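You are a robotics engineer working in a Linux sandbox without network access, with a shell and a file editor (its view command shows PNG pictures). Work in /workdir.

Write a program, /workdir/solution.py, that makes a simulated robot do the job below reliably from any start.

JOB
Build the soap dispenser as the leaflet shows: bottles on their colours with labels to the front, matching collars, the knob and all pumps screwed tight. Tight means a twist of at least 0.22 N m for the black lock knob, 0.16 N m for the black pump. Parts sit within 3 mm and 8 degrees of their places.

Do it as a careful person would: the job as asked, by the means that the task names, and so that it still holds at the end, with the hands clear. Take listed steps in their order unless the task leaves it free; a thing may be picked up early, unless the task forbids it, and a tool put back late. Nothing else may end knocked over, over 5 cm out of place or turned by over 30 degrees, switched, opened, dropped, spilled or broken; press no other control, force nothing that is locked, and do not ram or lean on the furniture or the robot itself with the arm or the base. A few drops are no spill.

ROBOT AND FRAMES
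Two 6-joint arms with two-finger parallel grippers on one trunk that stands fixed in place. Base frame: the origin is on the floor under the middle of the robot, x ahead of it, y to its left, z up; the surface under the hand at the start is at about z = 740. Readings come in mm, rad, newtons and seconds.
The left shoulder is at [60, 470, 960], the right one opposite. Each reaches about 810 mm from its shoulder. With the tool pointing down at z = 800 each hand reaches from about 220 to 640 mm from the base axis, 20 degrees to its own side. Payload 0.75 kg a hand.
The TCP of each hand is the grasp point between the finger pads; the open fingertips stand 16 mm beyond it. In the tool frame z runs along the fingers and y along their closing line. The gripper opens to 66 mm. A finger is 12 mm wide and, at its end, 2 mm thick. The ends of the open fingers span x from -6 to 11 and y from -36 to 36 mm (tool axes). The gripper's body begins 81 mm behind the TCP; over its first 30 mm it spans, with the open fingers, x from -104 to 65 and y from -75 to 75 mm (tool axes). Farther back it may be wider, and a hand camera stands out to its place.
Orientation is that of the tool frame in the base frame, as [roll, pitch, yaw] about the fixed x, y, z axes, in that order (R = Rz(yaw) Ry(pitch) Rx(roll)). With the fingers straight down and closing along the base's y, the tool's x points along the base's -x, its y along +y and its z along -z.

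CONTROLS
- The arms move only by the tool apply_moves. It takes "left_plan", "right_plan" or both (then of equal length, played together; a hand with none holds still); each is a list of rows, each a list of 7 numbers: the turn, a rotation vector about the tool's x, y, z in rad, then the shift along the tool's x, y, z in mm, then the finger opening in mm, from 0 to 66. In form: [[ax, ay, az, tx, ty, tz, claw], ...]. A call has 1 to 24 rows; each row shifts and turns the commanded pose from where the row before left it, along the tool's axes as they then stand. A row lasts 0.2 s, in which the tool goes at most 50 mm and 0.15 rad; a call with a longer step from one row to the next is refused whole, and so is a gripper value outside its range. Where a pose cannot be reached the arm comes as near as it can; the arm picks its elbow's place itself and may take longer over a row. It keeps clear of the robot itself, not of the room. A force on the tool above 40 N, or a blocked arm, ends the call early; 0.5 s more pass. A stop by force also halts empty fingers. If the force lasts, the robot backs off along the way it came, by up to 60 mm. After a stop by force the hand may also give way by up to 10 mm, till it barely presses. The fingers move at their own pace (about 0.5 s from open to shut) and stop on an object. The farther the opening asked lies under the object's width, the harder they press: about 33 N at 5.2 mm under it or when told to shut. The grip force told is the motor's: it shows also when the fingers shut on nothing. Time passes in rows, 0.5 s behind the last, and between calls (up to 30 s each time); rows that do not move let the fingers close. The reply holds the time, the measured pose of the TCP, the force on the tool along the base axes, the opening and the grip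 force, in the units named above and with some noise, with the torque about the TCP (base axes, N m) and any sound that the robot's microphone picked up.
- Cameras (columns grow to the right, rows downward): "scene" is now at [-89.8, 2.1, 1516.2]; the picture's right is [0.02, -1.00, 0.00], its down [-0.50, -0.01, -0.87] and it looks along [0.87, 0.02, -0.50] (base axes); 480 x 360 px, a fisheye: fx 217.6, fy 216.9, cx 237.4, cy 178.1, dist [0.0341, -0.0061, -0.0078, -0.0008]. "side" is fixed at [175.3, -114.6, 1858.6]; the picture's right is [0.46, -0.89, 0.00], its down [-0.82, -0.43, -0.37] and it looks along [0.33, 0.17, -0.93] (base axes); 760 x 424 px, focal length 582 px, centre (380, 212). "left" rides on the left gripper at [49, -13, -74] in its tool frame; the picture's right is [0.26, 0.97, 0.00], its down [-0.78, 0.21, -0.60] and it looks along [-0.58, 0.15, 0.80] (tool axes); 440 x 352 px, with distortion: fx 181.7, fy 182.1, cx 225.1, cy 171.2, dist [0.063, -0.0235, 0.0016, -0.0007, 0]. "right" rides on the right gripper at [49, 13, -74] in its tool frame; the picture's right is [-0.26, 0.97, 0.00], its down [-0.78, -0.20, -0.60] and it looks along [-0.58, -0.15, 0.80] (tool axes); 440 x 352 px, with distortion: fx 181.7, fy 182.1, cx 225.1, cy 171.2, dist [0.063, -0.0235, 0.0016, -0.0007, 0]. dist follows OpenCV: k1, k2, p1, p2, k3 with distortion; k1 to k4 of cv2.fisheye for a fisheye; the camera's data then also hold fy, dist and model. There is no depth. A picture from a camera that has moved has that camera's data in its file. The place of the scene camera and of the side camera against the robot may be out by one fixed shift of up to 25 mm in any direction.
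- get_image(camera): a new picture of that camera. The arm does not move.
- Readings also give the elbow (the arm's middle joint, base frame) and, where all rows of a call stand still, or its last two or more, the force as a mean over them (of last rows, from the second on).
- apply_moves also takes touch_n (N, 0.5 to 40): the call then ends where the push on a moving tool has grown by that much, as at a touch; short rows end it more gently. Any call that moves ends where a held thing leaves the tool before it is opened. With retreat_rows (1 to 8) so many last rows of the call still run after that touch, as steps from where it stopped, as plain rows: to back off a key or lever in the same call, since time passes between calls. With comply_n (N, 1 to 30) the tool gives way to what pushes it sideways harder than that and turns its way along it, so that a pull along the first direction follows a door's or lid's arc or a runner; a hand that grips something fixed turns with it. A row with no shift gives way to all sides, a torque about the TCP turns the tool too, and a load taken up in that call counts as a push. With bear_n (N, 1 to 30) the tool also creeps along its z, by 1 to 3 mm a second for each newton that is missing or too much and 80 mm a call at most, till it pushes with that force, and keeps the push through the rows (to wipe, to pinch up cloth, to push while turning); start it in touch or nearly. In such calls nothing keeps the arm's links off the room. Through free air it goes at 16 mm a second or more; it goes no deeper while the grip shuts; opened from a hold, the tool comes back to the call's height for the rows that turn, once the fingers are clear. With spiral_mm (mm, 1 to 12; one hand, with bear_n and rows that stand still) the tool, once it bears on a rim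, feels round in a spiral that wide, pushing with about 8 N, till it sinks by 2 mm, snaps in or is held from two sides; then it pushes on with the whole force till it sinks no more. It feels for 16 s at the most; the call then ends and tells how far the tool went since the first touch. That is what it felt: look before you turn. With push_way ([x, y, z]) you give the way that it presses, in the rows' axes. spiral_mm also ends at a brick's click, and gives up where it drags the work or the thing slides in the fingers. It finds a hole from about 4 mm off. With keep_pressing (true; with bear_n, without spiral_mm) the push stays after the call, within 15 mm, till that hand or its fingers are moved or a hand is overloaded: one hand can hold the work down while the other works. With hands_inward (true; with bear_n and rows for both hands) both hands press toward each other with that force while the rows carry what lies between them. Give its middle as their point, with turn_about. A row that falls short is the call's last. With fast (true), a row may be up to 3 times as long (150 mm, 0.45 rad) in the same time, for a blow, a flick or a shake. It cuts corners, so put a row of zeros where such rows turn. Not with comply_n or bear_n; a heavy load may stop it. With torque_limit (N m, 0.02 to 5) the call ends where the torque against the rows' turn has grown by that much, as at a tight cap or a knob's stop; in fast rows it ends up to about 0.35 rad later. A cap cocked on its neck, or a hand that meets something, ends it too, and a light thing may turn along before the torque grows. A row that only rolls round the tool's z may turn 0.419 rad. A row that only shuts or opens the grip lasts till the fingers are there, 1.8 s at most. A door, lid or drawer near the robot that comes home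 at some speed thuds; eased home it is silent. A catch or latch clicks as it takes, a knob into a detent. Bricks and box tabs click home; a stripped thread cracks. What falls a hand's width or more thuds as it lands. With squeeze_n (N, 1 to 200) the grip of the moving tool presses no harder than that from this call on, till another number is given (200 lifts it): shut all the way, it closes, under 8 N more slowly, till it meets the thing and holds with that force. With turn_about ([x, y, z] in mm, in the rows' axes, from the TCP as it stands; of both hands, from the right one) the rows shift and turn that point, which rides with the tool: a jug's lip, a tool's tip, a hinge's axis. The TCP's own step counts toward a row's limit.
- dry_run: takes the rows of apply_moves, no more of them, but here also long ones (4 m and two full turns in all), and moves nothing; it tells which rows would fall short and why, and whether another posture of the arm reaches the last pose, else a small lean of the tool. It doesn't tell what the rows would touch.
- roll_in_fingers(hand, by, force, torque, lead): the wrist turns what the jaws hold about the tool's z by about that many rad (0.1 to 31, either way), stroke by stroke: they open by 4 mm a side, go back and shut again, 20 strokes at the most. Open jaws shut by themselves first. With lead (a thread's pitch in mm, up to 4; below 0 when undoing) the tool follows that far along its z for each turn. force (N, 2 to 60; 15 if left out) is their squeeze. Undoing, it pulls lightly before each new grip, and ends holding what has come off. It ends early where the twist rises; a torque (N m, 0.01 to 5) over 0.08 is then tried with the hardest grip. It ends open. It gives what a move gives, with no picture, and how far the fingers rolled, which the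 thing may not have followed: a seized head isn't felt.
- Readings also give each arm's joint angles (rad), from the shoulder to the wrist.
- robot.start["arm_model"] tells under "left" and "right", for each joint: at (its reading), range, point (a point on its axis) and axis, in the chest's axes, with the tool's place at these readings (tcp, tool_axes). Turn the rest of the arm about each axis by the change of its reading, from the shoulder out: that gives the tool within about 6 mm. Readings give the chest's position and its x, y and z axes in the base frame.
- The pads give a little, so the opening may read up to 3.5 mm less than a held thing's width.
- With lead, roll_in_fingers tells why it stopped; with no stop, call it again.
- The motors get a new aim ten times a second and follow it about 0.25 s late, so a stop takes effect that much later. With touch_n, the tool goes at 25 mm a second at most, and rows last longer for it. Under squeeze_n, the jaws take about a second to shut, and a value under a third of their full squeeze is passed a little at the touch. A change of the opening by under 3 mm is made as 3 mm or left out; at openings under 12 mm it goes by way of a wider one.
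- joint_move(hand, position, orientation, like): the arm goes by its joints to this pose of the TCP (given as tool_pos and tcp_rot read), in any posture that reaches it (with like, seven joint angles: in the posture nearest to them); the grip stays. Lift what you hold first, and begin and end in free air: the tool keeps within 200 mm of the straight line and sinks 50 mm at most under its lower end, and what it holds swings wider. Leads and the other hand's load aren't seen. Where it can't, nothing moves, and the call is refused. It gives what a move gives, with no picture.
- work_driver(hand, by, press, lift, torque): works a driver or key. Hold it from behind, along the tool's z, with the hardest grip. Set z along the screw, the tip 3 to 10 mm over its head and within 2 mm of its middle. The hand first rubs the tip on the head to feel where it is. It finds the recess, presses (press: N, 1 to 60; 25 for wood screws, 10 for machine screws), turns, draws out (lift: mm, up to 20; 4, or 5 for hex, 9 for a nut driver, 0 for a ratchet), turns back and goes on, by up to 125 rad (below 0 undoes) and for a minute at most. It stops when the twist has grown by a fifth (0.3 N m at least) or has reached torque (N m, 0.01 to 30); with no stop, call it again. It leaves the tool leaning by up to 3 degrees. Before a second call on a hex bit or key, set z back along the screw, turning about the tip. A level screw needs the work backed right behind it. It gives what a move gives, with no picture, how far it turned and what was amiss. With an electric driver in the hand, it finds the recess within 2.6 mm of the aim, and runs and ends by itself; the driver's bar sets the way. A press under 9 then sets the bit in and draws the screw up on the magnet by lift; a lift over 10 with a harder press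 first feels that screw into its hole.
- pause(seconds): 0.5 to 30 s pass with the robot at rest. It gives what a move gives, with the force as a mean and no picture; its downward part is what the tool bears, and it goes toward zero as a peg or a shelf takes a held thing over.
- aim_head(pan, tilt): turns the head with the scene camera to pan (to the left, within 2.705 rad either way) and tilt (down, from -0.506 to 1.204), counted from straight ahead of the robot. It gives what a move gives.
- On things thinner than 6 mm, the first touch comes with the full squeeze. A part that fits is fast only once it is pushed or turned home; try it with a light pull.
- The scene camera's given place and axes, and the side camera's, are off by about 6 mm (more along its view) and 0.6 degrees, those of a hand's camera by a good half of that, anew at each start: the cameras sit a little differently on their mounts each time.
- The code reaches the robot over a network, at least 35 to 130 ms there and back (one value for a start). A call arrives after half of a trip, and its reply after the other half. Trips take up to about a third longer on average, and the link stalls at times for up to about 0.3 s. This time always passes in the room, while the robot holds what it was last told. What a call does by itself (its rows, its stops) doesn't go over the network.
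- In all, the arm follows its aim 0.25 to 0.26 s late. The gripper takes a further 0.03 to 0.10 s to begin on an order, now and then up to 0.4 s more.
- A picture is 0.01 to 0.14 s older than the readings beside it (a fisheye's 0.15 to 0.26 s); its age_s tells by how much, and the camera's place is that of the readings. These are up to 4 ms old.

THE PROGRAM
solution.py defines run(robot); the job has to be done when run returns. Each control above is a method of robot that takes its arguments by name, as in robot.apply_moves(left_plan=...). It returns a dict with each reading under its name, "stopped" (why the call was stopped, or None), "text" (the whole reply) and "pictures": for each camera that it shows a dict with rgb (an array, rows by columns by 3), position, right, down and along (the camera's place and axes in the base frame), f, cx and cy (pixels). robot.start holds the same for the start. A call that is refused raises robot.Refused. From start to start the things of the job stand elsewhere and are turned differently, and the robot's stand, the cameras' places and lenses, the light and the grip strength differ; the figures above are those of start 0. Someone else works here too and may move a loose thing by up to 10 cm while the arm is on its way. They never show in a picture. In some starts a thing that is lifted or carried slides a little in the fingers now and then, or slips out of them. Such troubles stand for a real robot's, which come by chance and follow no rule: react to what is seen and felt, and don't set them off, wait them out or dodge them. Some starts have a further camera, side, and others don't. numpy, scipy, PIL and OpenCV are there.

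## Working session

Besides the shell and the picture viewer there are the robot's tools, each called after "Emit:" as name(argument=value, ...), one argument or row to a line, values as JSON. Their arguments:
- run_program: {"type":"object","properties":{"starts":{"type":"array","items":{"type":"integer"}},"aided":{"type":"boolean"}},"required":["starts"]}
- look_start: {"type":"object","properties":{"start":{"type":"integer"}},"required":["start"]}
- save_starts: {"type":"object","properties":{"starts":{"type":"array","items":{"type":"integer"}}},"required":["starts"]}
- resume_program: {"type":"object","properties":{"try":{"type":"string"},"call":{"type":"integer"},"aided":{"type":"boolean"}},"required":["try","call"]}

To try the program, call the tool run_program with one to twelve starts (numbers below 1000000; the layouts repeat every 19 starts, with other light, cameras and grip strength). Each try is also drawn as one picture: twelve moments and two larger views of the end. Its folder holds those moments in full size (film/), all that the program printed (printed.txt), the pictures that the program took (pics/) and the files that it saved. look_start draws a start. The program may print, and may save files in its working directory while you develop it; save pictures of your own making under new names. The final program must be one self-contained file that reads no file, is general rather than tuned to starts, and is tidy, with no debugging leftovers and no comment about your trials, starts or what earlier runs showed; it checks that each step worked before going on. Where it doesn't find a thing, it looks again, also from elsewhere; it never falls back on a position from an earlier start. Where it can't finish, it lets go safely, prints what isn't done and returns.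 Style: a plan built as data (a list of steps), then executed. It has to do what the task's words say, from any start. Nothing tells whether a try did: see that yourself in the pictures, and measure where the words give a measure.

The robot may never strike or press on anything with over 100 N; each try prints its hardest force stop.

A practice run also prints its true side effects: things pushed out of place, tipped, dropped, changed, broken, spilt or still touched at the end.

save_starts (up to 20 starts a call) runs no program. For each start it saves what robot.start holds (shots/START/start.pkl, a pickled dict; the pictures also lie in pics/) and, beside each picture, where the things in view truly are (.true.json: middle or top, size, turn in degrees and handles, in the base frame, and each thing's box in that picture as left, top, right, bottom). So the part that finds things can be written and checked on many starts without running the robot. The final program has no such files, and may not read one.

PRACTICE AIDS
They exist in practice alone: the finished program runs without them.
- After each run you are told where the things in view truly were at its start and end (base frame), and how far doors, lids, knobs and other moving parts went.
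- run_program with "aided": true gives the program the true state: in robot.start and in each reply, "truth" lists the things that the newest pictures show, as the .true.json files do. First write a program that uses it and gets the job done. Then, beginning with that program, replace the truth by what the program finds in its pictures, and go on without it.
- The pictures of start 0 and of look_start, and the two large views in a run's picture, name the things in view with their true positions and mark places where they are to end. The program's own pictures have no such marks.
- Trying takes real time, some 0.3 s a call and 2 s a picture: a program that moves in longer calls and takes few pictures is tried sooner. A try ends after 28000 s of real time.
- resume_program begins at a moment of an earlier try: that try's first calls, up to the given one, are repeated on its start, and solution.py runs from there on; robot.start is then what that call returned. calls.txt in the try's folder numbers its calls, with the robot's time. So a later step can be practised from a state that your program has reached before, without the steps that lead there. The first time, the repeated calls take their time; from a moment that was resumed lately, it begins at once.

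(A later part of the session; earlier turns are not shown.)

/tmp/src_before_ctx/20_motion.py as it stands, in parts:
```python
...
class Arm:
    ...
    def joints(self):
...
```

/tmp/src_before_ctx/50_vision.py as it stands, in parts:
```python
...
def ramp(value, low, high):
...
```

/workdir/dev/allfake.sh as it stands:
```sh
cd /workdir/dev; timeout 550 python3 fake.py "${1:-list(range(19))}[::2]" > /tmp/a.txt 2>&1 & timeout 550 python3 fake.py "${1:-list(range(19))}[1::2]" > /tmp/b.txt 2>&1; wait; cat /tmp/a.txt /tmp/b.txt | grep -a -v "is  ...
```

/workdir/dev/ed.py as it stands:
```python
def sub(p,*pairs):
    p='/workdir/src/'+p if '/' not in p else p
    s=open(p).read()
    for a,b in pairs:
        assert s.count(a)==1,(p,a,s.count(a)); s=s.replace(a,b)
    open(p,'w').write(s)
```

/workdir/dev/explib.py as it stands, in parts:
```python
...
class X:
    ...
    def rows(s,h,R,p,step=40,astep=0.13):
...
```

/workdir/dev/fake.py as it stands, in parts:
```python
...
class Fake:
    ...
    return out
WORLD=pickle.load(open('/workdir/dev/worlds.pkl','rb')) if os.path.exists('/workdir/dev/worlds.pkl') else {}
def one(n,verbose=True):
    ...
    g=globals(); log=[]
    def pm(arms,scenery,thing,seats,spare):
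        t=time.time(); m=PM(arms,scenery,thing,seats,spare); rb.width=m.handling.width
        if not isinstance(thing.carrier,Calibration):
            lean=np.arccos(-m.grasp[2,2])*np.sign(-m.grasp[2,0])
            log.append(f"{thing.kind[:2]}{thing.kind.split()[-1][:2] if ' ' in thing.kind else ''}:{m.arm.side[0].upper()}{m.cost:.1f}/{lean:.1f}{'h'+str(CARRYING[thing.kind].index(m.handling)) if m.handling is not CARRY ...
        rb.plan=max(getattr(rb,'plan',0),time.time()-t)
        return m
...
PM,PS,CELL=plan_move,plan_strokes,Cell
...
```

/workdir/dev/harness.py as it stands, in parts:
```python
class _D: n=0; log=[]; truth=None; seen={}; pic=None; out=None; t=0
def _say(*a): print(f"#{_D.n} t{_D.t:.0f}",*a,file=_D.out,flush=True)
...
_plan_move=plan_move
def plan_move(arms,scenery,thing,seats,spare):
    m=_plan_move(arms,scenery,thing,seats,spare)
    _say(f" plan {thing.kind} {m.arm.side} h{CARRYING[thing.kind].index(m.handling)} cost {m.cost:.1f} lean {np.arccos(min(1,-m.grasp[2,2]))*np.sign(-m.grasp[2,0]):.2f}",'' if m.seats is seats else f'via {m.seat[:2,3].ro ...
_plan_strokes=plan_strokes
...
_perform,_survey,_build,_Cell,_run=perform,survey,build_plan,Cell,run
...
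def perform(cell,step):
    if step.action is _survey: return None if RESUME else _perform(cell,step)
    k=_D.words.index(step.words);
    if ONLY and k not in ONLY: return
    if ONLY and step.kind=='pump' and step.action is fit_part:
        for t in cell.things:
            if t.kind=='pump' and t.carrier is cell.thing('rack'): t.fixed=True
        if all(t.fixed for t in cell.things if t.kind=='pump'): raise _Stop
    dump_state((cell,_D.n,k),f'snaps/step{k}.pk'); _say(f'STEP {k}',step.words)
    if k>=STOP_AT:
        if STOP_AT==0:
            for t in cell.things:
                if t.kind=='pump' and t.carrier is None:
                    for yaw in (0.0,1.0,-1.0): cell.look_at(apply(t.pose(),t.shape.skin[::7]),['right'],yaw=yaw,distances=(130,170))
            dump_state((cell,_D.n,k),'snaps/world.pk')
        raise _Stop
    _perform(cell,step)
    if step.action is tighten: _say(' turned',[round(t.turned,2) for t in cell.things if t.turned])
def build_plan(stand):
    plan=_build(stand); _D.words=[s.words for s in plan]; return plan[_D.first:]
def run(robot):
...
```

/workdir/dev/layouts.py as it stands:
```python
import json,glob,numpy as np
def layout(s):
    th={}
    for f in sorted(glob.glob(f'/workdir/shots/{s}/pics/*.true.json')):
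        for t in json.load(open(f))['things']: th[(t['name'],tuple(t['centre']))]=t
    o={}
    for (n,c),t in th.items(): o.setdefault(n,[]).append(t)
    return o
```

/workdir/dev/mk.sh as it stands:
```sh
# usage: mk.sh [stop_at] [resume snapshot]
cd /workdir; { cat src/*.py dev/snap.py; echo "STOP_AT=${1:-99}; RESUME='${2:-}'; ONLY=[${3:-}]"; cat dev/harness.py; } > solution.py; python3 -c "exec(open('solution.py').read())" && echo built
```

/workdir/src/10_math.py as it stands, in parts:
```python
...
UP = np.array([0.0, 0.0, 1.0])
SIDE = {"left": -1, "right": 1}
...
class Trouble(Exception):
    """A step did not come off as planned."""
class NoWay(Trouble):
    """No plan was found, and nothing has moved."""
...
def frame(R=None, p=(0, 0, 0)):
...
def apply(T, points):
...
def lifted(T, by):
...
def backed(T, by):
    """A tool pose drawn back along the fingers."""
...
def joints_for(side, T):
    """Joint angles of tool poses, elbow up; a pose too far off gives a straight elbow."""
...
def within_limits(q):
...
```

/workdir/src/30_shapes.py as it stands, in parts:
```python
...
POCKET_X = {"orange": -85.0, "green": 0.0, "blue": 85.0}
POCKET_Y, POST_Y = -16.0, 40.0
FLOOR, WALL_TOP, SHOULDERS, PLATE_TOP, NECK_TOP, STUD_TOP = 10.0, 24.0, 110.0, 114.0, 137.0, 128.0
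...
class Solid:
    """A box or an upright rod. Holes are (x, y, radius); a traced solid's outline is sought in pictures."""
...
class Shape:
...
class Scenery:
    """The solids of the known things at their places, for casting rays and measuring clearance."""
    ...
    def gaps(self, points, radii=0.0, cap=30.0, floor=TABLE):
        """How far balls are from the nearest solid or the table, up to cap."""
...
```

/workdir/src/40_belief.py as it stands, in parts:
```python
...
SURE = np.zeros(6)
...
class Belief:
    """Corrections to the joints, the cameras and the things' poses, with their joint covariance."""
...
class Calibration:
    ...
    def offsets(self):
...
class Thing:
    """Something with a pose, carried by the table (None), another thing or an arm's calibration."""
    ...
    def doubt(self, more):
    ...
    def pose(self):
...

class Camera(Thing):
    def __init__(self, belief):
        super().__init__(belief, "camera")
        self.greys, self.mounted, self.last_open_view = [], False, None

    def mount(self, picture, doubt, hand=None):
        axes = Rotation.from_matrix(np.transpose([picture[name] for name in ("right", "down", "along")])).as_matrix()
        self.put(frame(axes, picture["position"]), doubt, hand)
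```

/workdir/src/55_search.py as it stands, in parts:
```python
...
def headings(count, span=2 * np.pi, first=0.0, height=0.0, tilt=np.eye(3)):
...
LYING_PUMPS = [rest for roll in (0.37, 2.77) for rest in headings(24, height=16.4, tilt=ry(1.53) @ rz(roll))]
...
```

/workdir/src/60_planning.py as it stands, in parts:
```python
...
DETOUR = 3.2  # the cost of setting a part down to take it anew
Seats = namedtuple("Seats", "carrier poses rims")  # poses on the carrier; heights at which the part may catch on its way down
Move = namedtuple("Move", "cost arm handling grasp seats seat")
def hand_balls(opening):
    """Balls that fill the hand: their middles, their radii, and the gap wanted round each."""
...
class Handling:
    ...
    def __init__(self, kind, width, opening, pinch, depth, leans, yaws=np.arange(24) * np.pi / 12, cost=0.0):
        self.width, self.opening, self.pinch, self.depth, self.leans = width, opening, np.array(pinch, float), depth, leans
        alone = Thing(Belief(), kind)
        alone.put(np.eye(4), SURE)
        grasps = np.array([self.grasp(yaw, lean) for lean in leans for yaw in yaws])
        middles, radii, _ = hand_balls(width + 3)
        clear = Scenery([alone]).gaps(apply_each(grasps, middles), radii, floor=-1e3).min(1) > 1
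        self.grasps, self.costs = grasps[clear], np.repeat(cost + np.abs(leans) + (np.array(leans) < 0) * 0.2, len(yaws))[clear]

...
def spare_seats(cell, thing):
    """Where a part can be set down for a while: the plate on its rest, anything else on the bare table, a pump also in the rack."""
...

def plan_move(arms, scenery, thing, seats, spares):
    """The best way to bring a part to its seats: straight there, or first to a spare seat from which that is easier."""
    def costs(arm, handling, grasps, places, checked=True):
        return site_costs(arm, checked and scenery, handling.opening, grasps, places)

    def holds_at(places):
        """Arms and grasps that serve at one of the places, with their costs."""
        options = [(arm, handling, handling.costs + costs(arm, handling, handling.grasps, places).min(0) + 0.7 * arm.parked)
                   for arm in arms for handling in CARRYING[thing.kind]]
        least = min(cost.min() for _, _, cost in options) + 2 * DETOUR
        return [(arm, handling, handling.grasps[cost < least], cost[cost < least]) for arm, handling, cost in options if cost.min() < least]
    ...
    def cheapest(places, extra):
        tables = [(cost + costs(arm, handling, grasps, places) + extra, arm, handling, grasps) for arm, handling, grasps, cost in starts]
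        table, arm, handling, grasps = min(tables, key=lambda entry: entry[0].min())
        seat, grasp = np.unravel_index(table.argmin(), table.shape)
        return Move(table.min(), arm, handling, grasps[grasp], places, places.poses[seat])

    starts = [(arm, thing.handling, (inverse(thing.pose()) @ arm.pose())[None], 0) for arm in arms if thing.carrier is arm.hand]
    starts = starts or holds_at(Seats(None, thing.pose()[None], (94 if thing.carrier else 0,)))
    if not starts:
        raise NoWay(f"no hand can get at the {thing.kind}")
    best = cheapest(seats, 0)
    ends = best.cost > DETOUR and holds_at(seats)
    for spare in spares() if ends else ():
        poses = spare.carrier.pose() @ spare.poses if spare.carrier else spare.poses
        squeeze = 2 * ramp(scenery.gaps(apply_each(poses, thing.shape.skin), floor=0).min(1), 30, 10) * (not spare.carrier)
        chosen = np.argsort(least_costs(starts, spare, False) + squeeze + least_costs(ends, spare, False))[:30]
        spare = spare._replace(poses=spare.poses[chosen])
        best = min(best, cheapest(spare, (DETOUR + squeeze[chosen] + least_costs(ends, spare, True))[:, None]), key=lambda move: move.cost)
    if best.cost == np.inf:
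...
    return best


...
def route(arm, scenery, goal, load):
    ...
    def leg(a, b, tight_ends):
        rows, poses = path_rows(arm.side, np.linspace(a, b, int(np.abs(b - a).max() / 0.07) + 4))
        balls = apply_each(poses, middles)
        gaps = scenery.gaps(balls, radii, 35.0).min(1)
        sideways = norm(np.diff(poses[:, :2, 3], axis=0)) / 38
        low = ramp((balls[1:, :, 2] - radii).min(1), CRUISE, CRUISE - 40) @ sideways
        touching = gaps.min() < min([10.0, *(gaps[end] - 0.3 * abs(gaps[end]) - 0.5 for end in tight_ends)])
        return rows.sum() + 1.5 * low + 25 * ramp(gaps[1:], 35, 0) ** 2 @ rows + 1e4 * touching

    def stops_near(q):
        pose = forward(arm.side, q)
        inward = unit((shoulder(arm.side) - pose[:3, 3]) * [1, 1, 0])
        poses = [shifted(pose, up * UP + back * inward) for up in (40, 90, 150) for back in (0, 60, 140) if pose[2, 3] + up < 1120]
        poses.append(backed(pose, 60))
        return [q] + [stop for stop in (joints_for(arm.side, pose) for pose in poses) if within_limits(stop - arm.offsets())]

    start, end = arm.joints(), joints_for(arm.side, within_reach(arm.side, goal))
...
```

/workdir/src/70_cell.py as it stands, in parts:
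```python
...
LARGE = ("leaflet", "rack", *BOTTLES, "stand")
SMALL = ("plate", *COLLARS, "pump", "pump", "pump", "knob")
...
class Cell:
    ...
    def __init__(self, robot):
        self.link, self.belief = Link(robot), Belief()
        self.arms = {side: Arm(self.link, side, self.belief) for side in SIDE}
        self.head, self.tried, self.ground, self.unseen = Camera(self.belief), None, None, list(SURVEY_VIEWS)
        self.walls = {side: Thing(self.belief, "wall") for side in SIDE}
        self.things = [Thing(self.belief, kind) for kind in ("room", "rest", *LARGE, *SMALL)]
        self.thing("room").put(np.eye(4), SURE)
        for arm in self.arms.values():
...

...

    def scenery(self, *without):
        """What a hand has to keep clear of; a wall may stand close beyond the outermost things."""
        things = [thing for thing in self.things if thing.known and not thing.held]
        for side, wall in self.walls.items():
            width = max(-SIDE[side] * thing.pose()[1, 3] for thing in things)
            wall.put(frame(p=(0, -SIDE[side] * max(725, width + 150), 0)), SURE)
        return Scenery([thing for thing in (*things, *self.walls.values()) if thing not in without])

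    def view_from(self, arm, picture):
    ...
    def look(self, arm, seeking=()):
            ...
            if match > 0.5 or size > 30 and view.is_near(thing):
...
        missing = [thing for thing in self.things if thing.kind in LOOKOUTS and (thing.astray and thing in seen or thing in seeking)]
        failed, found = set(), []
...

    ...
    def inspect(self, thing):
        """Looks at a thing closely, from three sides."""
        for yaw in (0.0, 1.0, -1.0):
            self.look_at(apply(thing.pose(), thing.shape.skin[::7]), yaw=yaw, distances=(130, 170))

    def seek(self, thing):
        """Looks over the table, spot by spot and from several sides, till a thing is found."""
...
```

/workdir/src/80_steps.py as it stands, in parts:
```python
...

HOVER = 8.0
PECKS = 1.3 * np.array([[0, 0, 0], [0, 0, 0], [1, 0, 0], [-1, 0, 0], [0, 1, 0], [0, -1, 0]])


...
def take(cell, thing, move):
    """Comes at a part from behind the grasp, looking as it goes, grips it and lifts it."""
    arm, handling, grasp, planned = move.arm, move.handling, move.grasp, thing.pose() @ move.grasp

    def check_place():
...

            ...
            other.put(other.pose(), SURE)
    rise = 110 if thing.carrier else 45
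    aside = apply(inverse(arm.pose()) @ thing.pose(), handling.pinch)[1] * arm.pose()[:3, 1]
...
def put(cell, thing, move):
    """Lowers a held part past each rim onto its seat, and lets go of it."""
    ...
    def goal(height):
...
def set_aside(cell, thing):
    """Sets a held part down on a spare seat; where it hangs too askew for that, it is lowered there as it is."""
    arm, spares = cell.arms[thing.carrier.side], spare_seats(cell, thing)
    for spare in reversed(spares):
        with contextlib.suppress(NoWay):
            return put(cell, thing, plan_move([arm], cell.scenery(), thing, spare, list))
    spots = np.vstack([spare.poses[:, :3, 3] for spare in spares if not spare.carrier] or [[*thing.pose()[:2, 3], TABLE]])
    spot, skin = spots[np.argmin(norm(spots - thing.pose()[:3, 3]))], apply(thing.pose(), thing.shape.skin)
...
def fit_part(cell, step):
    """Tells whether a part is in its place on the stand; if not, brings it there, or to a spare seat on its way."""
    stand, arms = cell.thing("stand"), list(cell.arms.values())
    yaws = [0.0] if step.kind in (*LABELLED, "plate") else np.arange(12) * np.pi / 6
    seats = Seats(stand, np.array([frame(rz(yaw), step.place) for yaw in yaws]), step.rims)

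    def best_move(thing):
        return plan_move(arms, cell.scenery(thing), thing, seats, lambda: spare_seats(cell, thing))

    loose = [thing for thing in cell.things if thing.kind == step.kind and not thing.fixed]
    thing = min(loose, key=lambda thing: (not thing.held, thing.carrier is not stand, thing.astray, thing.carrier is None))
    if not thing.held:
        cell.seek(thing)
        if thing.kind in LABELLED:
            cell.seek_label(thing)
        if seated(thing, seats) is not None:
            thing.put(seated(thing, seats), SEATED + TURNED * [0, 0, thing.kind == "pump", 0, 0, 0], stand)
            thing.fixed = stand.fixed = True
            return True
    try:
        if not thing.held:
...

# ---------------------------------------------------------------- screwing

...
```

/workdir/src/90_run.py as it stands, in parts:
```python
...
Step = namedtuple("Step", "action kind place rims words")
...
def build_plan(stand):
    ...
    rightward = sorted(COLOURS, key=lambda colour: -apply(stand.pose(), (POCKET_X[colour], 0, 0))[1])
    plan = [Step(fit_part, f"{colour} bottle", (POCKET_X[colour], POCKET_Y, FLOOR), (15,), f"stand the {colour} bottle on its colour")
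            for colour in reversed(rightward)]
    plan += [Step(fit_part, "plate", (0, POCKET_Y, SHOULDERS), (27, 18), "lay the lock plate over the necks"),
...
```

View /tmp/v.png

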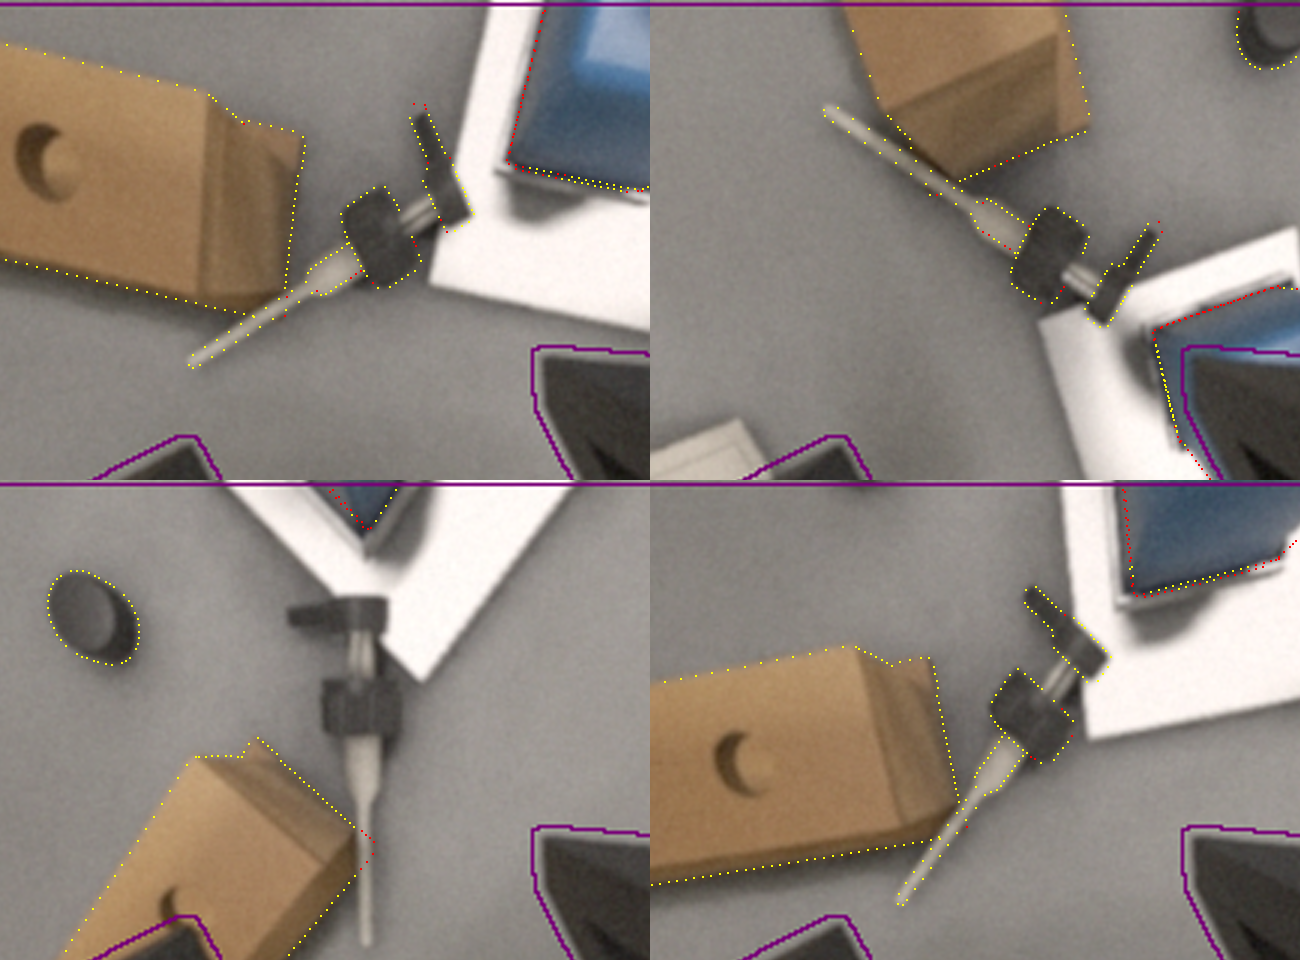

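```bash
cd /workdir/dev; cat > /tmp/e4.py <<'EOF'
import sys; sys.path.insert(0,'/workdir/dev')
from ed import sub
sub('70_cell.py',('''                thing.astray = match < 0.35 + 0.15 * thing.held and not thing.fixed
''','''                asked = 0.65 if thing in seeking and thing.kind == "pump" else 0.5 if thing.held else 0.35
                thing.astray = match < asked and not thing.fixed
'''),
('''skin[::7]), yaw=yaw, distances=(130, 170))''','''skin[::7]), seeking=[thing], yaw=yaw, distances=(130, 170))'''),
('''for kind in ("room", "rest", *LARGE, *SMALL)]''','''for kind in ("room", "rest", *LARGE, *SMALL)]
        self.reserved = Thing(self.belief, "dispenser")'''),
('''(*things, *self.walls.values())''','''(*things, *self.walls.values(), self.reserved)'''))
sub('30_shapes.py',('''    "wall":''','''    "dispenser": Shape([Solid(None, (-120, 120), (-45, 55), (0, 135), traced=False)]),
    "wall":'''))
sub('60_planning.py',('''    if not starts:
        raise NoWay(f"no hand can get at the {thing.kind}")
''','''    if not starts:
        return Move(np.inf, *[None] * 5)
'''),
('''    if best.cost == np.inf:
        raise NoWay(f"no hand can bring the {thing.kind} to its place")
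''',''),
('''def plan_move(arms, scenery, thing, seats, spares):
    """The best way to bring a part to its seats: straight there, or first to a spare seat from which that is easier."""
''','''def plan_move(cell, thing, seats, detours=True):
    """The best way to bring a part to its seats: straight there, or first to a spare seat from which that is easier."""
    arms, scenery = cell.arms.values(), cell.scenery(thing)

'''),
('''    ends = best.cost > DETOUR and holds_at(seats)
    for spare in spares() if ends else ():''','''    ends = detours and best.cost > DETOUR and holds_at(seats)
    for spare in spare_seats(cell, thing) if ends else ():'''))
sub('80_steps.py',
('''    arm, handling, grasp, planned = move.arm, move.handling, move.grasp, thing.pose() @ move.grasp
''','''    if move.cost == np.inf:
        cell.inspect(thing)
        raise Trouble(f"no hand can get at the {thing.kind}")
    arm, handling, grasp, planned = move.arm, move.handling, move.grasp, thing.pose() @ move.grasp
'''),
('''    arm, spares = cell.arms[thing.carrier.side], spare_seats(cell, thing)
    for spare in reversed(spares):
        with contextlib.suppress(NoWay):
            return put(cell, thing, plan_move([arm], cell.scenery(), thing, spare, list))
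''','''    arm, spares = cell.arms[thing.carrier.side], spare_seats(cell, thing)
    for move in (plan_move(cell, thing, spare, False) for spare in spares):
        if move.cost < np.inf:
            return put(cell, thing, move)
'''),
('''    stand, arms = cell.thing("stand"), list(cell.arms.values())
''','''    stand = cell.thing("stand")
'''),
('''
    def best_move(thing):
        return plan_move(arms, cell.scenery(thing), thing, seats, lambda: spare_seats(cell, thing))

''',''),
('''    try:
        if not thing.held:
            take(cell, thing, best_move(thing))
        put(cell, thing, best_move(thing))
    except NoWay:
        set_aside(cell, thing) if thing.held else cell.inspect(thing)
        raise
    return False
''','''        take(cell, thing, plan_move(cell, thing, seats))
    move = plan_move(cell, thing, seats)
    put(cell, thing, move) if move.cost < np.inf else set_aside(cell, thing)
    return False


def make_room(cell, step):
    """Tells whether the finished dispenser would leave every loose part within reach; if not, moves one of them aside."""
    def grip(thing, reserved):
        cell.reserved.known = reserved
        move = plan_move(cell, thing, Seats(None, thing.pose()[None], ()), False)
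        cell.reserved.known = False
        return move

    cell.reserved.put(cell.thing("stand").pose(), SURE)
    for thing in cell.things:
        if thing.kind in SMALL and thing.kind != "plate" and (thing.held or not thing.carrier and grip(thing, True).cost > HEMMED_IN):
            if not thing.held:
                cell.inspect(thing)
                cell.seek(thing)
                if grip(thing, True).cost <= grip(thing, False).cost + HEMMED_IN:
                    continue
                take(cell, thing, grip(thing, False))
            set_aside(cell, thing)
            return False
    return True
'''),
('''HOVER = 8.0
''','''HOVER = 8.0
HEMMED_IN = 8.0  # the cost of a grip from which a part had better lie elsewhere
'''))
EOF
python3 /tmp/e4.py; sed -n '/^def spare_seats/,/^def path_rows/p' ../src/60_planning.py
```

```text
def spare_seats(cell, thing):
    """Where a part can be set down for a while: the plate on its rest, anything else on the bare table, a pump also in the rack."""
    scenery, rack, rest, spares = cell.scenery(thing), cell.thing("rack"), cell.thing("rest"), []
    if thing.kind == "plate":
        poses = [rest.pose() @ frame(rz(yaw + skew)) @ frame(p=(0, y, REST_TOP)) for yaw in (0, np.pi) for skew in (-0.2, 0, 0.2) for y in (-20, 0, 14)]
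        poses = [pose for pose in poses if apply(pose, thing.shape.skin)[:, 0].min() > PLATFORM_EDGE + 6]
        scenery = cell.scenery(thing, rest)
    else:
        grid, rests = (40, LYING_PUMPS[::3]) if thing.kind == "pump" else (20, headings(8))
        spots = np.mgrid[220:641:grid, -480:321:grid, 0:1].reshape(3, -1).T
        spots = spots[scenery.gaps(spots + (TABLE + 8) * UP, floor=0) >= 30]
        poses = [shifted(pose, spot) for spot in spots if cv2.pointPolygonTest(cell.ground, spot[:2].tolist(), True) > 10 for pose in rests]
    if poses:
        poses = np.array(poses)
        spares.append(Seats(None, poses[scenery.gaps(apply_each(poses, thing.shape.skin[::3]), cap=10, floor=0).min(1) > 8], ()))
    if thing.kind == "pump":
        holes = [hole for hole in np.array([(x, 0, RACK_TOP) for x in RACK_HOLES]) if scenery.gaps(apply(rack.pose(), [hole + 15 * UP]))[0] > 5]
        spares.append(Seats(rack, np.array([frame(rz(k * np.pi / 6), hole) for hole in holes for k in range(12)]), (94, 23)))
    return [spare for spare in spares if len(spare.poses)]


def plan_move(cell, thing, seats, detours=True):
    """The best way to bring a part to its seats: straight there, or first to a spare seat from which that is easier."""
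    arms, scenery = cell.arms.values(), cell.scenery(thing)

    def costs(arm, handling, grasps, places, checked=True):
        return site_costs(arm, checked and scenery, handling.opening, grasps, places)

    def holds_at(places):
        """Arms and grasps that serve at one of the places, with their costs."""
        options = [(arm, handling, handling.costs + costs(arm, handling, handling.grasps, places).min(0) + 0.7 * arm.parked)
                   for arm in arms for handling in CARRYING[thing.kind]]
        least = min(cost.min() for _, _, cost in options) + 2 * DETOUR
        return [(arm, handling, handling.grasps[cost < least], cost[cost < least]) for arm, handling, cost in options if cost.min() < least]

    def least_costs(holds, places, checked):
        return np.min([(cost + costs(arm, handling, grasps, places, checked)).min(1) for arm, handling, grasps, cost in holds], 0)

    def cheapest(places, extra):
        tables = [(cost + costs(arm, handling, grasps, places) + extra, arm, handling, grasps) for arm, handling, grasps, cost in starts]
        table, arm, handling, grasps = min(tables, key=lambda entry: entry[0].min())
        seat, grasp = np.unravel_index(table.argmin(), table.shape)
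        return Move(table.min(), arm, handling, grasps[grasp], places, places.poses[seat])

    starts = [(arm, thing.handling, (inverse(thing.pose()) @ arm.pose())[None], 0) for arm in arms if thing.carrier is arm.hand]
    starts = starts or holds_at(Seats(None, thing.pose()[None], (94 if thing.carrier else 0,)))
    if not starts:
        return Move(np.inf, *[None] * 5)
    best = cheapest(seats, 0)
    ends = detours and best.cost > DETOUR and holds_at(seats)
    for spare in spare_seats(cell, thing) if ends else ():
        poses = spare.carrier.pose() @ spare.poses if spare.carrier else spare.poses
        squeeze = 2 * ramp(scenery.gaps(apply_each(poses, thing.shape.skin), floor=0).min(1), 30, 10) * (not spare.carrier)
        chosen = np.argsort(least_costs(starts, spare, False) + squeeze + least_costs(ends, spare, False))[:30]
        spare = spare._replace(poses=spare.poses[chosen])
        best = min(best, cheapest(spare, (DETOUR + squeeze[chosen] + least_costs(ends, spare, True))[:, None]), key=lambda move: move.cost)
    return best


def path_rows(side, path):
```

```bash
cd /workdir/dev; cat > /tmp/e5.py <<'EOF'
import sys; sys.path.insert(0,'/workdir/dev')
from ed import sub
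sub('40_belief.py',('''class Camera(Thing):''','''def fixture(kind, pose):
    """A thing at a pose that is beyond doubt."""
    thing = Thing(Belief(), kind)
    thing.put(pose, SURE)
    return thing


class Camera(Thing):'''))
sub('70_cell.py',('''
        self.reserved = Thing(self.belief, "dispenser")''',''),
('''        self.walls = {side: Thing(self.belief, "wall") for side in SIDE}
''',''),
('''    def scenery(self, *without):''','''    def scenery(self, *without, more=()):'''),
('''        for side, wall in self.walls.items():
            width = max(-SIDE[side] * thing.pose()[1, 3] for thing in things)
            wall.put(frame(p=(0, -SIDE[side] * max(725, width + 150), 0)), SURE)
        return Scenery([thing for thing in (*things, *self.walls.values(), self.reserved) if thing not in without])
''','''        ys = [thing.pose()[1, 3] for thing in things]
        walls = [fixture("wall", frame(p=(0, y, 0))) for y in (min(-725, min(ys) - 150), max(725, max(ys) + 150))]
        return Scenery([thing for thing in (*things, *walls, *more) if thing not in without])
'''))
sub('60_planning.py',('''        alone = Thing(Belief(), kind)
        alone.put(np.eye(4), SURE)
''',''),('Scenery([alone])','Scenery([fixture(kind, np.eye(4))])'),
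('seats, detours=True):','seats, detours=True, obstacles=()):'),
('cell.arms.values(), cell.scenery(thing)\n','cell.arms.values(), cell.scenery(thing, more=obstacles)\n'),
('''        grid, rests = (40, LYING_PUMPS[::3]) if thing.kind == "pump" else (20, headings(8))
''','''        grid, room, rests = (40, 60, LYING_PUMPS[::3]) if thing.kind == "pump" else (20, 30, headings(8))
'''),('* UP, floor=0) >= 30]','* UP, cap=room, floor=0) >= room]'))
s=open('/workdir/src/80_steps.py').read(); a=s.index('def make_room'); b=s.index('# ---------------------------------------------------------------- screwing')
open('/workdir/src/80_steps.py','w').write(s[:a]+'''def make_room(cell, step):
    """Tells whether the finished dispenser would leave each lying pump within reach; if not, moves one of them aside."""
    def grip(thing, *obstacles):
        return plan_move(cell, thing, Seats(None, thing.pose()[None], ()), False, obstacles)

    dispenser = fixture("dispenser", cell.thing("stand").pose())
    for thing in cell.things:
        if thing.kind == step.kind and not thing.carrier and grip(thing, dispenser).cost > HEMMED_IN:
            cell.inspect(thing)
            cell.seek(thing)
            if grip(thing, dispenser).cost > grip(thing).cost + HEMMED_IN:
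                take(cell, thing, grip(thing))
        if thing.held:
            set_aside(cell, thing)
            return False
    return True


'''+s[b:])
sub('90_run.py',('''    plan = [Step(fit_part, f"{colour} bottle", (POCKET_X[colour], POCKET_Y, FLOOR), (15,), f"stand the {colour} bottle on its colour")
            for colour''','''    plan = [Step(make_room, "pump", None, (), "move the pumps clear of the stand")]
    plan += [Step(fit_part, f"{colour} bottle", (POCKET_X[colour], POCKET_Y, FLOOR), (15,), f"stand the {colour} bottle on its colour")
             for colour'''))
sub('/workdir/dev/harness.py',('def plan_move(arms,scenery,thing,seats,spare):\n    m=_plan_move(arms,scenery,thing,seats,spare)\n','def plan_move(cell,thing,seats,*a):\n    m=_plan_move(cell,thing,seats,*a)\n    if m.cost==np.inf: _say(" plan",thing.kind,"NONE"); return m\n'),
("    k=_D.words.index(step.words);\n","    k=_D.words.index(step.words)-1\n    if k<0: _say('STEP -1'); return _perform(cell,step)\n"),
("return plan[_D.first:]","return plan[_D.first+1 if RESUME else 0:]"))
sub('/workdir/dev/fake.py',('def pm(arms,scenery,thing,seats,spare)','def pm(cell,thing,seats,*a)'),('m=PM(arms,scenery,thing,seats,spare); rb.width','m=PM(cell,thing,seats,*a)\n        if m.cost==np.inf or len(a)==2 and a[1]: log.append(f"({m.cost:.1f})"); return m\n        rb.width'))
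EOF
python3 /tmp/e5.py; sed -i 's/cell,cam,pic,truth,_=replay(.030_start65.,132); t=next(t for t in cell.things if t.kind==.pump. and t.carrier is None)/cell,cam,pic,truth,_=replay("030_start65",56); arm=cell.arms[cam]; t=next(t for t in cell.things if t.kind=="pump" and t.carrier is None); view=cell.view_from(arm,pic); t.known=False; observe(view,cell.things,cell.belief); search(view,t,cell.things,cell.belief)/; /^    P=t.pose(); c=apply/d' t15.py; python3 t15.py | sed 's/np.float64//g'; bash allfake.sh "[0,8,9,17,1,11]"
```

```text
8 pump at [ 452.18 -257.3   756.08] axis [-0.69  0.72  0.12] spout [-0.68 -0.58 -0.44]
  built 0 [(0.0), (inf), (inf), (inf), (inf)]
  built 1 [(inf), (inf), (inf), (inf), (inf)]
0 pump at [ 584.97 -452.67  756.75] axis [ 0.97 -0.25 -0.02] spout [0.25 0.94 0.24]
  built 0 [(8.4), (0.4), (inf), (inf), (0.2)]
  built 1 [(8.4), (0.4), (inf), (inf), (0.2)]
9 pump at [ 509.94 -485.97  757.04] axis [-0.9   0.43  0.  ] spout [-0.42 -0.87 -0.27]
  built 0 [(inf), (0.0), (0.0), (0.0), (0.0)]
  built 1 [(inf), (0.0), (0.0), (0.0), (0.0)]
17 pump at [ 513.29 -451.67  755.39] axis [-0.92  0.39  0.03] spout [-0.38 -0.89 -0.25]
  built 0 [(4.7), (0.1), (0.0), (0.0), (0.0)]
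  built 1 [(4.7), (0.1), (0.0), (0.0), (0.0)]
11 pump at [ 487.58 -613.08  756.12] axis [-0.91  0.41 -0.  ] spout [-0.4  -0.88 -0.26]
  built 0 [(0.8), (0.2), (0.0), (0.0), (0.1)]
  built 1 [(0.8), (0.2), (0.0), (0.0), (0.1)]
0 (2.3) (3.5) orbo:L4.8/0.0* orbo:L1.6/0.8 grbo:L3.8/0.0* grbo:L0.6/0.6 blbo:L0.4/0.4 pl:L6.8/0.0* pl:L0.5/0.4 kn:R1.3/0.5 [L lean 0.45 span 2.5] orco:L5.5/0.0* orco:R2.2/0.4 grco:L1.8/0.5 blco:L0.6/0.4 pu:R5.2/-1.0h1 [L lean 0.45 span 2.5] pu:R2.7/1.0h1 [L lean 0.75 span 2.0] pu:R8.0/1.6h2* pu:R0.9/0.9h1 [R lean 0.6 span 2.5] | t 1001 calls 514 pics 166 plan 3.9s
9 (3.1) orbo:L1.5/0.8 grbo:L2.6/0.6 blbo:L0.1/0.0 pl:R0.9/0.2 kn:R0.2/0.2 [R lean 0.0 span 5.6] orco:L4.4/0.2* orco:R0.7/0.0 grco:L1.5/0.5 blco:L0.3/0.0 pu:R1.3/0.5 [L lean 0.0 span 5.6] pu:R1.0/0.3 [R lean 0.0 span 5.6] pu:R6.9/-1.9h2* pu:R1.0/0.9h1 [R lean 0.0 span 5.6] | t 615 calls 319 pics 123 plan 4.9s
While trying to stand the green bottle on its colour: there is no clear way for the arm.
1 (4.8) orbo:L4.0/0.0* orbo:R0.7/0.0 grbo:R3.0/0.6 grbo:R0.0/0.0 blbo:L4.1/0.0* blbo:L0.9/0.6 pl:R0.8/0.1 kn:R0.4/0.2 [R lean 0.0 span 5.6] orco:R1.3/0.5 grco:L4.3/0.2* grco:R0.7/0.0 blco:R0.5/0.2 pu:R0.5/0.3 [R lean 0.3 span 2.7] pu:R0.1/0.0 [R lean 0.0 span 5.6] pu:R2.6/-1.0h1 [R lean 0.0 span 5.6] | t 710 calls 363 pics 140 plan 5.8s
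While trying to move the pumps clear of the stand: there is no clear way for the arm.
8 (inf) (inf) pu:R1.0/1.0h1 pu:R1.0/1.0h1 (1.6) blbo:L3.2/0.8 grbo:L0.6/0.6 orbo:L0.2/0.2 pl:R3.0/0.0 kn:R0.5/0.0 [R lean 0.0 span 5.6] blco:R3.3/0.5 grco:L1.5/0.5 orco:L0.5/-0.3 pu:R0.9/0.3 [R lean 0.0 span 5.6] pu:R0.0/0.0 [R lean 0.0 span 5.6] pu:R1.3/1.0h1 [R lean 0.0 span 5.6] | t 602 calls 310 pics 122 plan 4.9s
17 (3.5) blbo:L3.3/0.8 grbo:L0.7/0.6 orbo:L4.0/0.4* orbo:L0.4/0.4 pl:R6.1/0.6h2 kn:R1.1/0.7 [R lean 0.6 span 0.9] blco:L5.2/-0.3* blco:R1.4/0.4 grco:L1.6/0.5 orco:L0.6/0.4 pu:R2.7/1.0h1 [L lean 0.6 span 2.5] pu:R1.6/0.7 [R lean 0.75 span 1.9] pu:R6.1/1.3h1 [R lean 0.45 span 2.7] | t 1034 calls 625 pics 173 plan 4.2s
11 (3.0) blbo:L3.9/0.0* blbo:R0.7/0.0 grbo:R2.5/0.8 orbo:L1.6/0.6 pl:R1.2/0.1 kn:R0.5/0.2 [R lean 0.0 span 5.6] blco:R0.9/0.4 grco:L4.4/0.2* grco:R0.7/0.0 orco:L1.4/0.5 pu:R1.0/0.3 [R lean 0.15 span 3.1] pu:R0.2/0.0 [R lean 0.0 span 5.6] pu:R4.1/-1.3h1 [R lean 0.0 span 5.6] | t 649 calls 333 pics 125 plan 5.7s
```

```bash
cd /workdir/dev; cat > t17.py <<'EOF'
import fake
from fake import *
import traceback
np.set_printoptions(precision=2,suppress=True,linewidth=200)
R0=fake.route
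def r(arm,sc,goal,load):
    try: return R0(arm,sc,goal,load)
    except NoWay:
        print([f.name for f in traceback.extract_stack()[3:-1]],arm.side,'from',arm.pose()[:3,3],arm.joints(),'to',goal[:3,3],joints_for(arm.side,goal))
        m,rad,_=hand_balls(max(arm.width(),arm.claw)); m,rad=np.vstack([m,load]),np.r_[rad,np.zeros(len(load))]
        for T in (arm.pose(),goal):
            g=sc.gaps(apply(T,m),rad,35); print('  gap',g.min().round(1),g.argmin(),apply(T,m)[g.argmin()],'lifted',[sc.gaps(apply(lifted(T,h),m),rad,35).min().round(1) for h in (10,20,40,90)],[ (joints_for(arm.side,lifted(T,h))) for h in (40,90)])
        raise SystemExit
fake.route=r
one(int(sys.argv[1]))
EOF
python3 t17.py 1| sed 's/np.float64//g'; python3 t17.py 8| sed 's/np.float64//g'
```

```text
['perform', 'fit_part', 'put', 'travel', 'move'] right from [474.09  42.29 909.52] [ 0.76  0.95  0.66  0.48  1.15 -0.96] to [ 469.83 -143.71  908.02] [ 0.86  0.87  0.81 -0.53  1.74  2.04]
  gap 35.0 0 [486.83  53.37 898.62] lifted [(35.0), (35.0), (35.0), (35.0)] [array([ 0.76,  0.96,  0.51,  0.46,  1.28, -0.89]), array([ 0.76,  1.03,  0.2 ,  0.44,  1.49, -0.78])]
  gap 19.1 138 [ 483.05 -121.69  783.  ] lifted [(24.2), (24.2), (24.2), (27.7)] [array([ 0.86,  0.86,  0.7 , -0.55,  1.84,  1.97]), array([ 0.86,  0.91,  0.44, -0.59,  2.02,  1.85])]
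['perform', 'make_room', 'set_aside', 'put', 'travel', 'move'] right from [ 441.81 -242.92  812.2 ] [ 0.74  0.65  1.54 -0.5   1.21 -1.44] to [ 616.94 -378.36  783.98] [-0.02  0.81  1.38  0.79  0.8   0.92]
  gap 3.0 194 [ 476.69 -284.64  794.64] lifted [(3.0), (3.0), (3.0), (35.0)] [array([ 0.74,  0.58,  1.52, -0.48,  1.3 , -1.49]), array([ 0.74,  0.51,  1.47, -0.47,  1.41, -1.55])]
  gap 18.5 84 [ 624.16 -360.45  758.54] lifted [(28.5), (35.0), (35.0), (35.0)] [array([-0.02,  0.73,  1.38,  0.74,  0.86,  1.  ]), array([-0.02,  0.65,  1.35,  0.68,  0.95,  1.09])]
```

```bash
cd /workdir/dev; cat > /tmp/e6.py <<'EOF'
import sys; sys.path.insert(0,'/workdir/dev')
from ed import sub
sub('60_planning.py',('''        touching = gaps.min() < min([10.0, *(gaps[end] - 0.3 * abs(gaps[end]) - 0.5 for end in tight_ends)])
        return rows.sum() + 1.5 * low + 25 * ramp(gaps[1:], 35, 0) ** 2 @ rows + 1e4 * touching
''','''        lack = min([10.0, *(gaps[end] - 0.3 * abs(gaps[end]) - 0.5 for end in tight_ends)]) - gaps.min()
        return rows.sum() + 1.5 * low + 25 * ramp(gaps[1:], 35, 0) ** 2 @ rows + 300 * (lack > 0) + 1e4 * (lack > 4)
'''),
('''        poses.append(backed(pose, 60))
        return [q] + [stop for stop in (joints_for(arm.side, pose) for pose in poses) if within_limits(stop - arm.offsets())]
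''','''        stops = [joints_for(arm.side, pose) for pose in (*poses, backed(pose, 60))] + [q - (0, up, 0, 0, 0, 0) for up in (0.15, 0.3)]
        return [q] + [stop for stop in stops if within_limits(stop - arm.offsets())]
'''))
sub('80_steps.py',('rise = 110 if thing.carrier else 45','rise = 110 if thing.carrier or thing.kind == "pump" else 45'))
sub('60_planning.py',('(94 if thing.carrier else 0,)','(94 if thing.carrier or thing.kind == "pump" else 0,)'))
EOF
python3 /tmp/e6.py; bash allfake.sh | cut -c1-330
```

```text
0 (2.2) (3.4) orbo:L4.8/0.0* orbo:L1.6/0.8 grbo:L3.8/0.0* grbo:L0.6/0.6 blbo:L0.4/0.4 pl:L6.8/0.0* pl:L0.5/0.4 kn:R1.3/0.5 [L lean 0.45 span 2.5] orco:L5.5/0.0* orco:R2.2/0.4 grco:L1.8/0.5 blco:L0.6/0.4 pu:R5.2/-1.0h1 [L lean 0.45 span 2.5] pu:R2.6/1.0h1 [L lean 0.75 span 2.0] pu:R7.9/1.6h2* pu:R0.9/0.9h1 [R lean 0.6 span 2.5] |
2 blbo:R1.6/0.6 grbo:R0.2/0.2 orbo:L1.6/0.6 pl:R1.6/0.1 kn:R1.2/0.4 [R lean 0.0 span 5.6] blco:R0.2/0.0 grco:L4.3/0.2* grco:R0.7/0.0 orco:R0.4/0.2 pu:R0.1/0.0 [R lean 0.0 span 5.6] pu:R0.0/0.0 [R lean 0.0 span 5.6] pu:R0.0/0.0 [R lean 0.0 span 5.6] | t 585 calls 302 pics 117 plan 3.0s
4 blbo:L3.9/0.0* blbo:L0.7/0.6 grbo:L0.2/0.2 orbo:L0.1/0.0 pl:R7.5/0.0 kn:R0.4/0.4 [R lean 0.3 span 2.6] blco:L1.6/0.5 grco:L0.4/0.2 orco:L0.6/-0.3 pu:R1.2/0.5 [L lean 0.0 span 5.6] pu:R1.0/0.3 [R lean 0.0 span 5.6] pu:R0.0/0.0 [R lean 0.0 span 5.6] | t 709 calls 353 pics 126 plan 2.0s
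6 (2.4) blbo:L2.7/0.8 grbo:L0.7/0.6 orbo:L3.7/0.2* orbo:L0.3/0.2 pl:R1.8/0.4 kn:R0.5/0.4 [R lean 0.6 span 2.3] blco:R1.6/0.5 grco:L1.5/0.5 orco:L0.5/-0.3 pu:R1.6/0.7 [L lean 0.3 span 2.5] pu:R1.2/0.5 [R lean 0.3 span 2.6] pu:R1.6/-1.3h1 [R lean 0.0 span 5.6] | t 842 calls 438 pics 137 plan 2.8s
8 (inf) (inf) pu:R1.0/1.0h1 pu:R1.0/1.0h1 (1.1) blbo:L3.2/0.8 grbo:L0.6/0.6 orbo:L0.2/0.2 pl:R3.0/0.0 kn:R0.5/0.0 [R lean 0.0 span 5.6] blco:R3.3/0.5 grco:L1.5/0.5 orco:L0.5/-0.3 pu:R0.9/0.3 [R lean 0.0 span 5.6] pu:R0.0/0.0 [R lean 0.0 span 5.6] pu:R1.0/1.0h1 [R lean 0.0 span 5.6] | t 603 calls 309 pics 120 plan 3.6s
10 blbo:L1.1/0.6 grbo:L0.4/0.4 orbo:L0.0/0.0 pl:R1.2/0.3 kn:R0.5/0.4 [R lean 0.45 span 2.5] blco:L2.3/0.5 grco:L0.7/0.4 orco:L0.1/0.0 pu:R1.3/0.5 [L lean 0.0 span 5.6] pu:R1.0/0.3 [R lean 0.0 span 5.6] pu:R0.0/0.0 [R lean 0.0 span 5.6] | t 682 calls 340 pics 120 plan 0.4s
12 (2.2) blbo:L2.4/0.8 grbo:L0.7/0.6 orbo:L0.2/0.2 pl:R2.3/0.5 kn:R0.6/0.5 [R lean 0.6 span 2.0] blco:L4.6/0.2* blco:R0.8/0.0 grco:L2.2/0.4 orco:L0.4/0.2 pu:R1.8/0.7 [L lean 0.3 span 2.8] pu:R1.2/0.5 [R lean 0.45 span 2.4] pu:R1.3/-1.0h1 [R lean 0.0 span 5.6] | t 856 calls 442 pics 139 plan 3.9s
14 (1.9) blbo:L4.7/0.6* blbo:R0.9/0.2 grbo:L1.5/0.6 orbo:L0.4/0.4 pl:R1.6/0.5 kn:R0.6/0.5 [R lean 0.6 span 1.8] blco:L4.6/0.2* blco:R0.9/0.2 grco:L1.8/0.5 orco:L0.6/0.4 pu:R1.6/0.7 [L lean 0.6 span 2.6] pu:R1.2/0.5 [R lean 0.45 span 2.3] pu:R1.5/1.1h1 [R lean 0.0 span 5.6] | t 903 calls 481 pics 149 plan 3.5s
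16 blbo:L4.2/0.0* blbo:R0.9/0.2 grbo:R2.0/0.6 orbo:L1.3/0.4 pl:R0.9/0.2 kn:R0.3/0.2 [R lean 0.0 span 5.4] blco:R1.3/0.4 grco:L2.8/0.5 orco:L0.6/0.4 pu:R1.2/0.5 [R lean 0.75 span 2.4] pu:R0.2/0.3 [R lean 0.0 span 5.6] pu:R0.0/0.0 [R lean 0.0 span 5.6] | t 640 calls 339 pics 123 plan 2.8s
18 (4.0) orbo:L4.5/0.0* orbo:R1.3/0.4 grbo:L4.6/0.0* grbo:L1.1/0.8 blbo:L4.0/0.2* blbo:L0.6/0.6 pl:L8.9/0.2* pl:R3.1/0.3h1 kn:R0.4/0.4 [R lean 0.6 span 2.3] orco:L4.7/0.2* orco:R1.0/0.2 grco:L2.5/0.5 blco:L0.7/0.5 pu:R3.3/0.9h1 [L lean 0.75 span 2.0] pu:R1.5/0.7 [R lean 0.75 span 2.0] pu:R2.2/-1.2h1 [R lean 0.0 span 5.4] | t 975
1 (4.6) orbo:L4.0/0.0* orbo:R0.7/0.0 grbo:R3.0/0.6 blbo:L4.1/0.0* blbo:L0.9/0.6 pl:R0.8/0.1 kn:R0.4/0.2 [R lean 0.0 span 5.6] orco:R1.3/0.5 grco:L4.3/0.2* grco:R0.7/0.0 blco:R0.5/0.2 pu:R0.5/0.3 [R lean 0.3 span 2.7] pu:R0.1/0.0 [R lean 0.0 span 5.6] pu:R2.5/-1.0h1 [R lean 0.0 span 5.6] | t 684 calls 349 pics 132 plan 5.2s
3 (4.6) blbo:L4.1/0.0* blbo:R0.9/0.2 grbo:L1.9/0.8 orbo:L0.7/0.6 pl:R1.0/0.2 kn:R0.2/0.2 [R lean 0.0 span 5.6] blco:L4.3/0.0* blco:R1.0/0.2 grco:L3.5/0.5 orco:L0.7/0.5 pu:R1.2/0.5 [R lean 0.6 span 2.3] pu:R0.2/0.3 [R lean 0.0 span 5.6] pu:R2.9/-1.3h1 [R lean 0.0 span 5.6] | t 667 calls 350 pics 128 plan 5.1s
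5 (3.9) blbo:L1.2/0.8 grbo:L0.4/0.4 orbo:L0.2/0.2 pl:R1.3/0.3 kn:R0.5/0.4 [R lean 0.3 span 2.6] blco:R2.1/0.5 grco:L1.4/0.4 orco:L0.5/0.2 pu:R1.4/0.5 [L lean 0.0 span 5.6] pu:R1.0/0.3 [R lean 0.0 span 5.6] pu:R2.3/1.3h1 [R lean 0.0 span 5.6] | t 679 calls 340 pics 120 plan 0.1s
7 blbo:L3.0/0.8 grbo:L3.8/0.0* grbo:L0.6/0.6 orbo:L0.4/0.4 pl:R1.3/0.4 kn:R0.4/0.4 [R lean 0.6 span 2.5] blco:L5.1/-0.3* blco:R1.3/-0.3 grco:L2.3/0.5 orco:L0.6/0.4 pu:R1.5/0.7 [L lean 0.45 span 2.5] pu:R1.1/0.3 [R lean 0.15 span 2.9] pu:R0.1/0.0 [R lean 0.0 span 5.6] | t 859 calls 438 pics 141 plan 3.3s
9 (3.1) orbo:L1.5/0.8 grbo:L2.6/0.6 blbo:L0.1/0.0 pl:R0.9/0.2 kn:R0.2/0.2 [R lean 0.0 span 5.6] orco:L4.4/0.2* orco:R0.7/0.0 grco:L1.5/0.5 blco:L0.3/0.0 pu:R1.3/0.5 [L lean 0.0 span 5.6] pu:R1.0/0.3 [R lean 0.0 span 5.6] pu:R6.8/-1.9h2* pu:R1.0/0.9h1 [R lean 0.0 span 5.6] | t 617 calls 319 pics 123 plan 5.5s
11 (3.0) blbo:L3.9/0.0* blbo:R0.7/0.0 grbo:R2.5/0.8 orbo:L1.6/0.6 pl:R1.2/0.1 kn:R0.5/0.2 [R lean 0.0 span 5.6] blco:R0.9/0.4 grco:L4.4/0.2* grco:R0.7/0.0 orco:L1.4/0.5 pu:R1.0/0.3 [R lean 0.15 span 3.1] pu:R0.2/0.0 [R lean 0.0 span 5.6] pu:R3.5/-1.3h1 [R lean 0.0 span 5.6] | t 650 calls 334 pics 125 plan 5.0s
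13 blbo:L4.3/0.0* blbo:R1.1/0.4 grbo:L1.4/0.6 orbo:L0.4/0.4 pl:R2.2/0.5 kn:R0.6/0.4 [R lean 0.6 span 2.1] blco:L4.6/0.2* blco:R0.9/0.2 grco:L1.5/0.5 orco:L0.6/0.4 pu:R1.7/0.9h1 [L lean 0.45 span 2.3] pu:R1.2/0.5 [R lean 0.45 span 2.4] pu:R0.2/0.3 [R lean 0.0 span 5.6] | t 889 calls 463 pics 146 plan 3.5s
15 (6.5) orbo:L3.9/0.0* orbo:R0.7/0.0 grbo:L4.3/0.2* grbo:R0.9/0.2 blbo:L2.4/0.6 pl:R0.8/0.0 kn:R0.1/0.0 [R lean 0.0 span 5.6] orco:L4.3/0.0* orco:R0.7/0.0 grco:L4.4/0.0* grco:R0.9/0.2 blco:L1.3/0.4 pu:R1.4/0.5 [R lean 0.75 span 2.1] pu:R0.3/0.3 [R lean 0.15 span 2.9] pu:R3.3/-1.2h1 [R lean 0.0 span 5.6] | t 796 calls 408 pics 1
17 (3.5) blbo:L3.3/0.8 grbo:L0.7/0.6 orbo:L4.0/0.4* orbo:L0.4/0.4 pl:R6.1/0.6h2 kn:R1.1/0.7 [R lean 0.6 span 0.9] blco:L5.2/-0.3* blco:R1.4/0.4 grco:L1.6/0.5 orco:L0.6/0.4 pu:R2.7/1.0h1 [L lean 0.6 span 2.5] pu:R1.6/0.7 [R lean 0.75 span 1.9] pu:R7.1/-1.3h1 [R lean 0.45 span 2.7] | t 1029 calls 623 pics 173 plan 3.9s
```

```bash
cd /workdir; bash dev/mk.sh
```

```text
built
```

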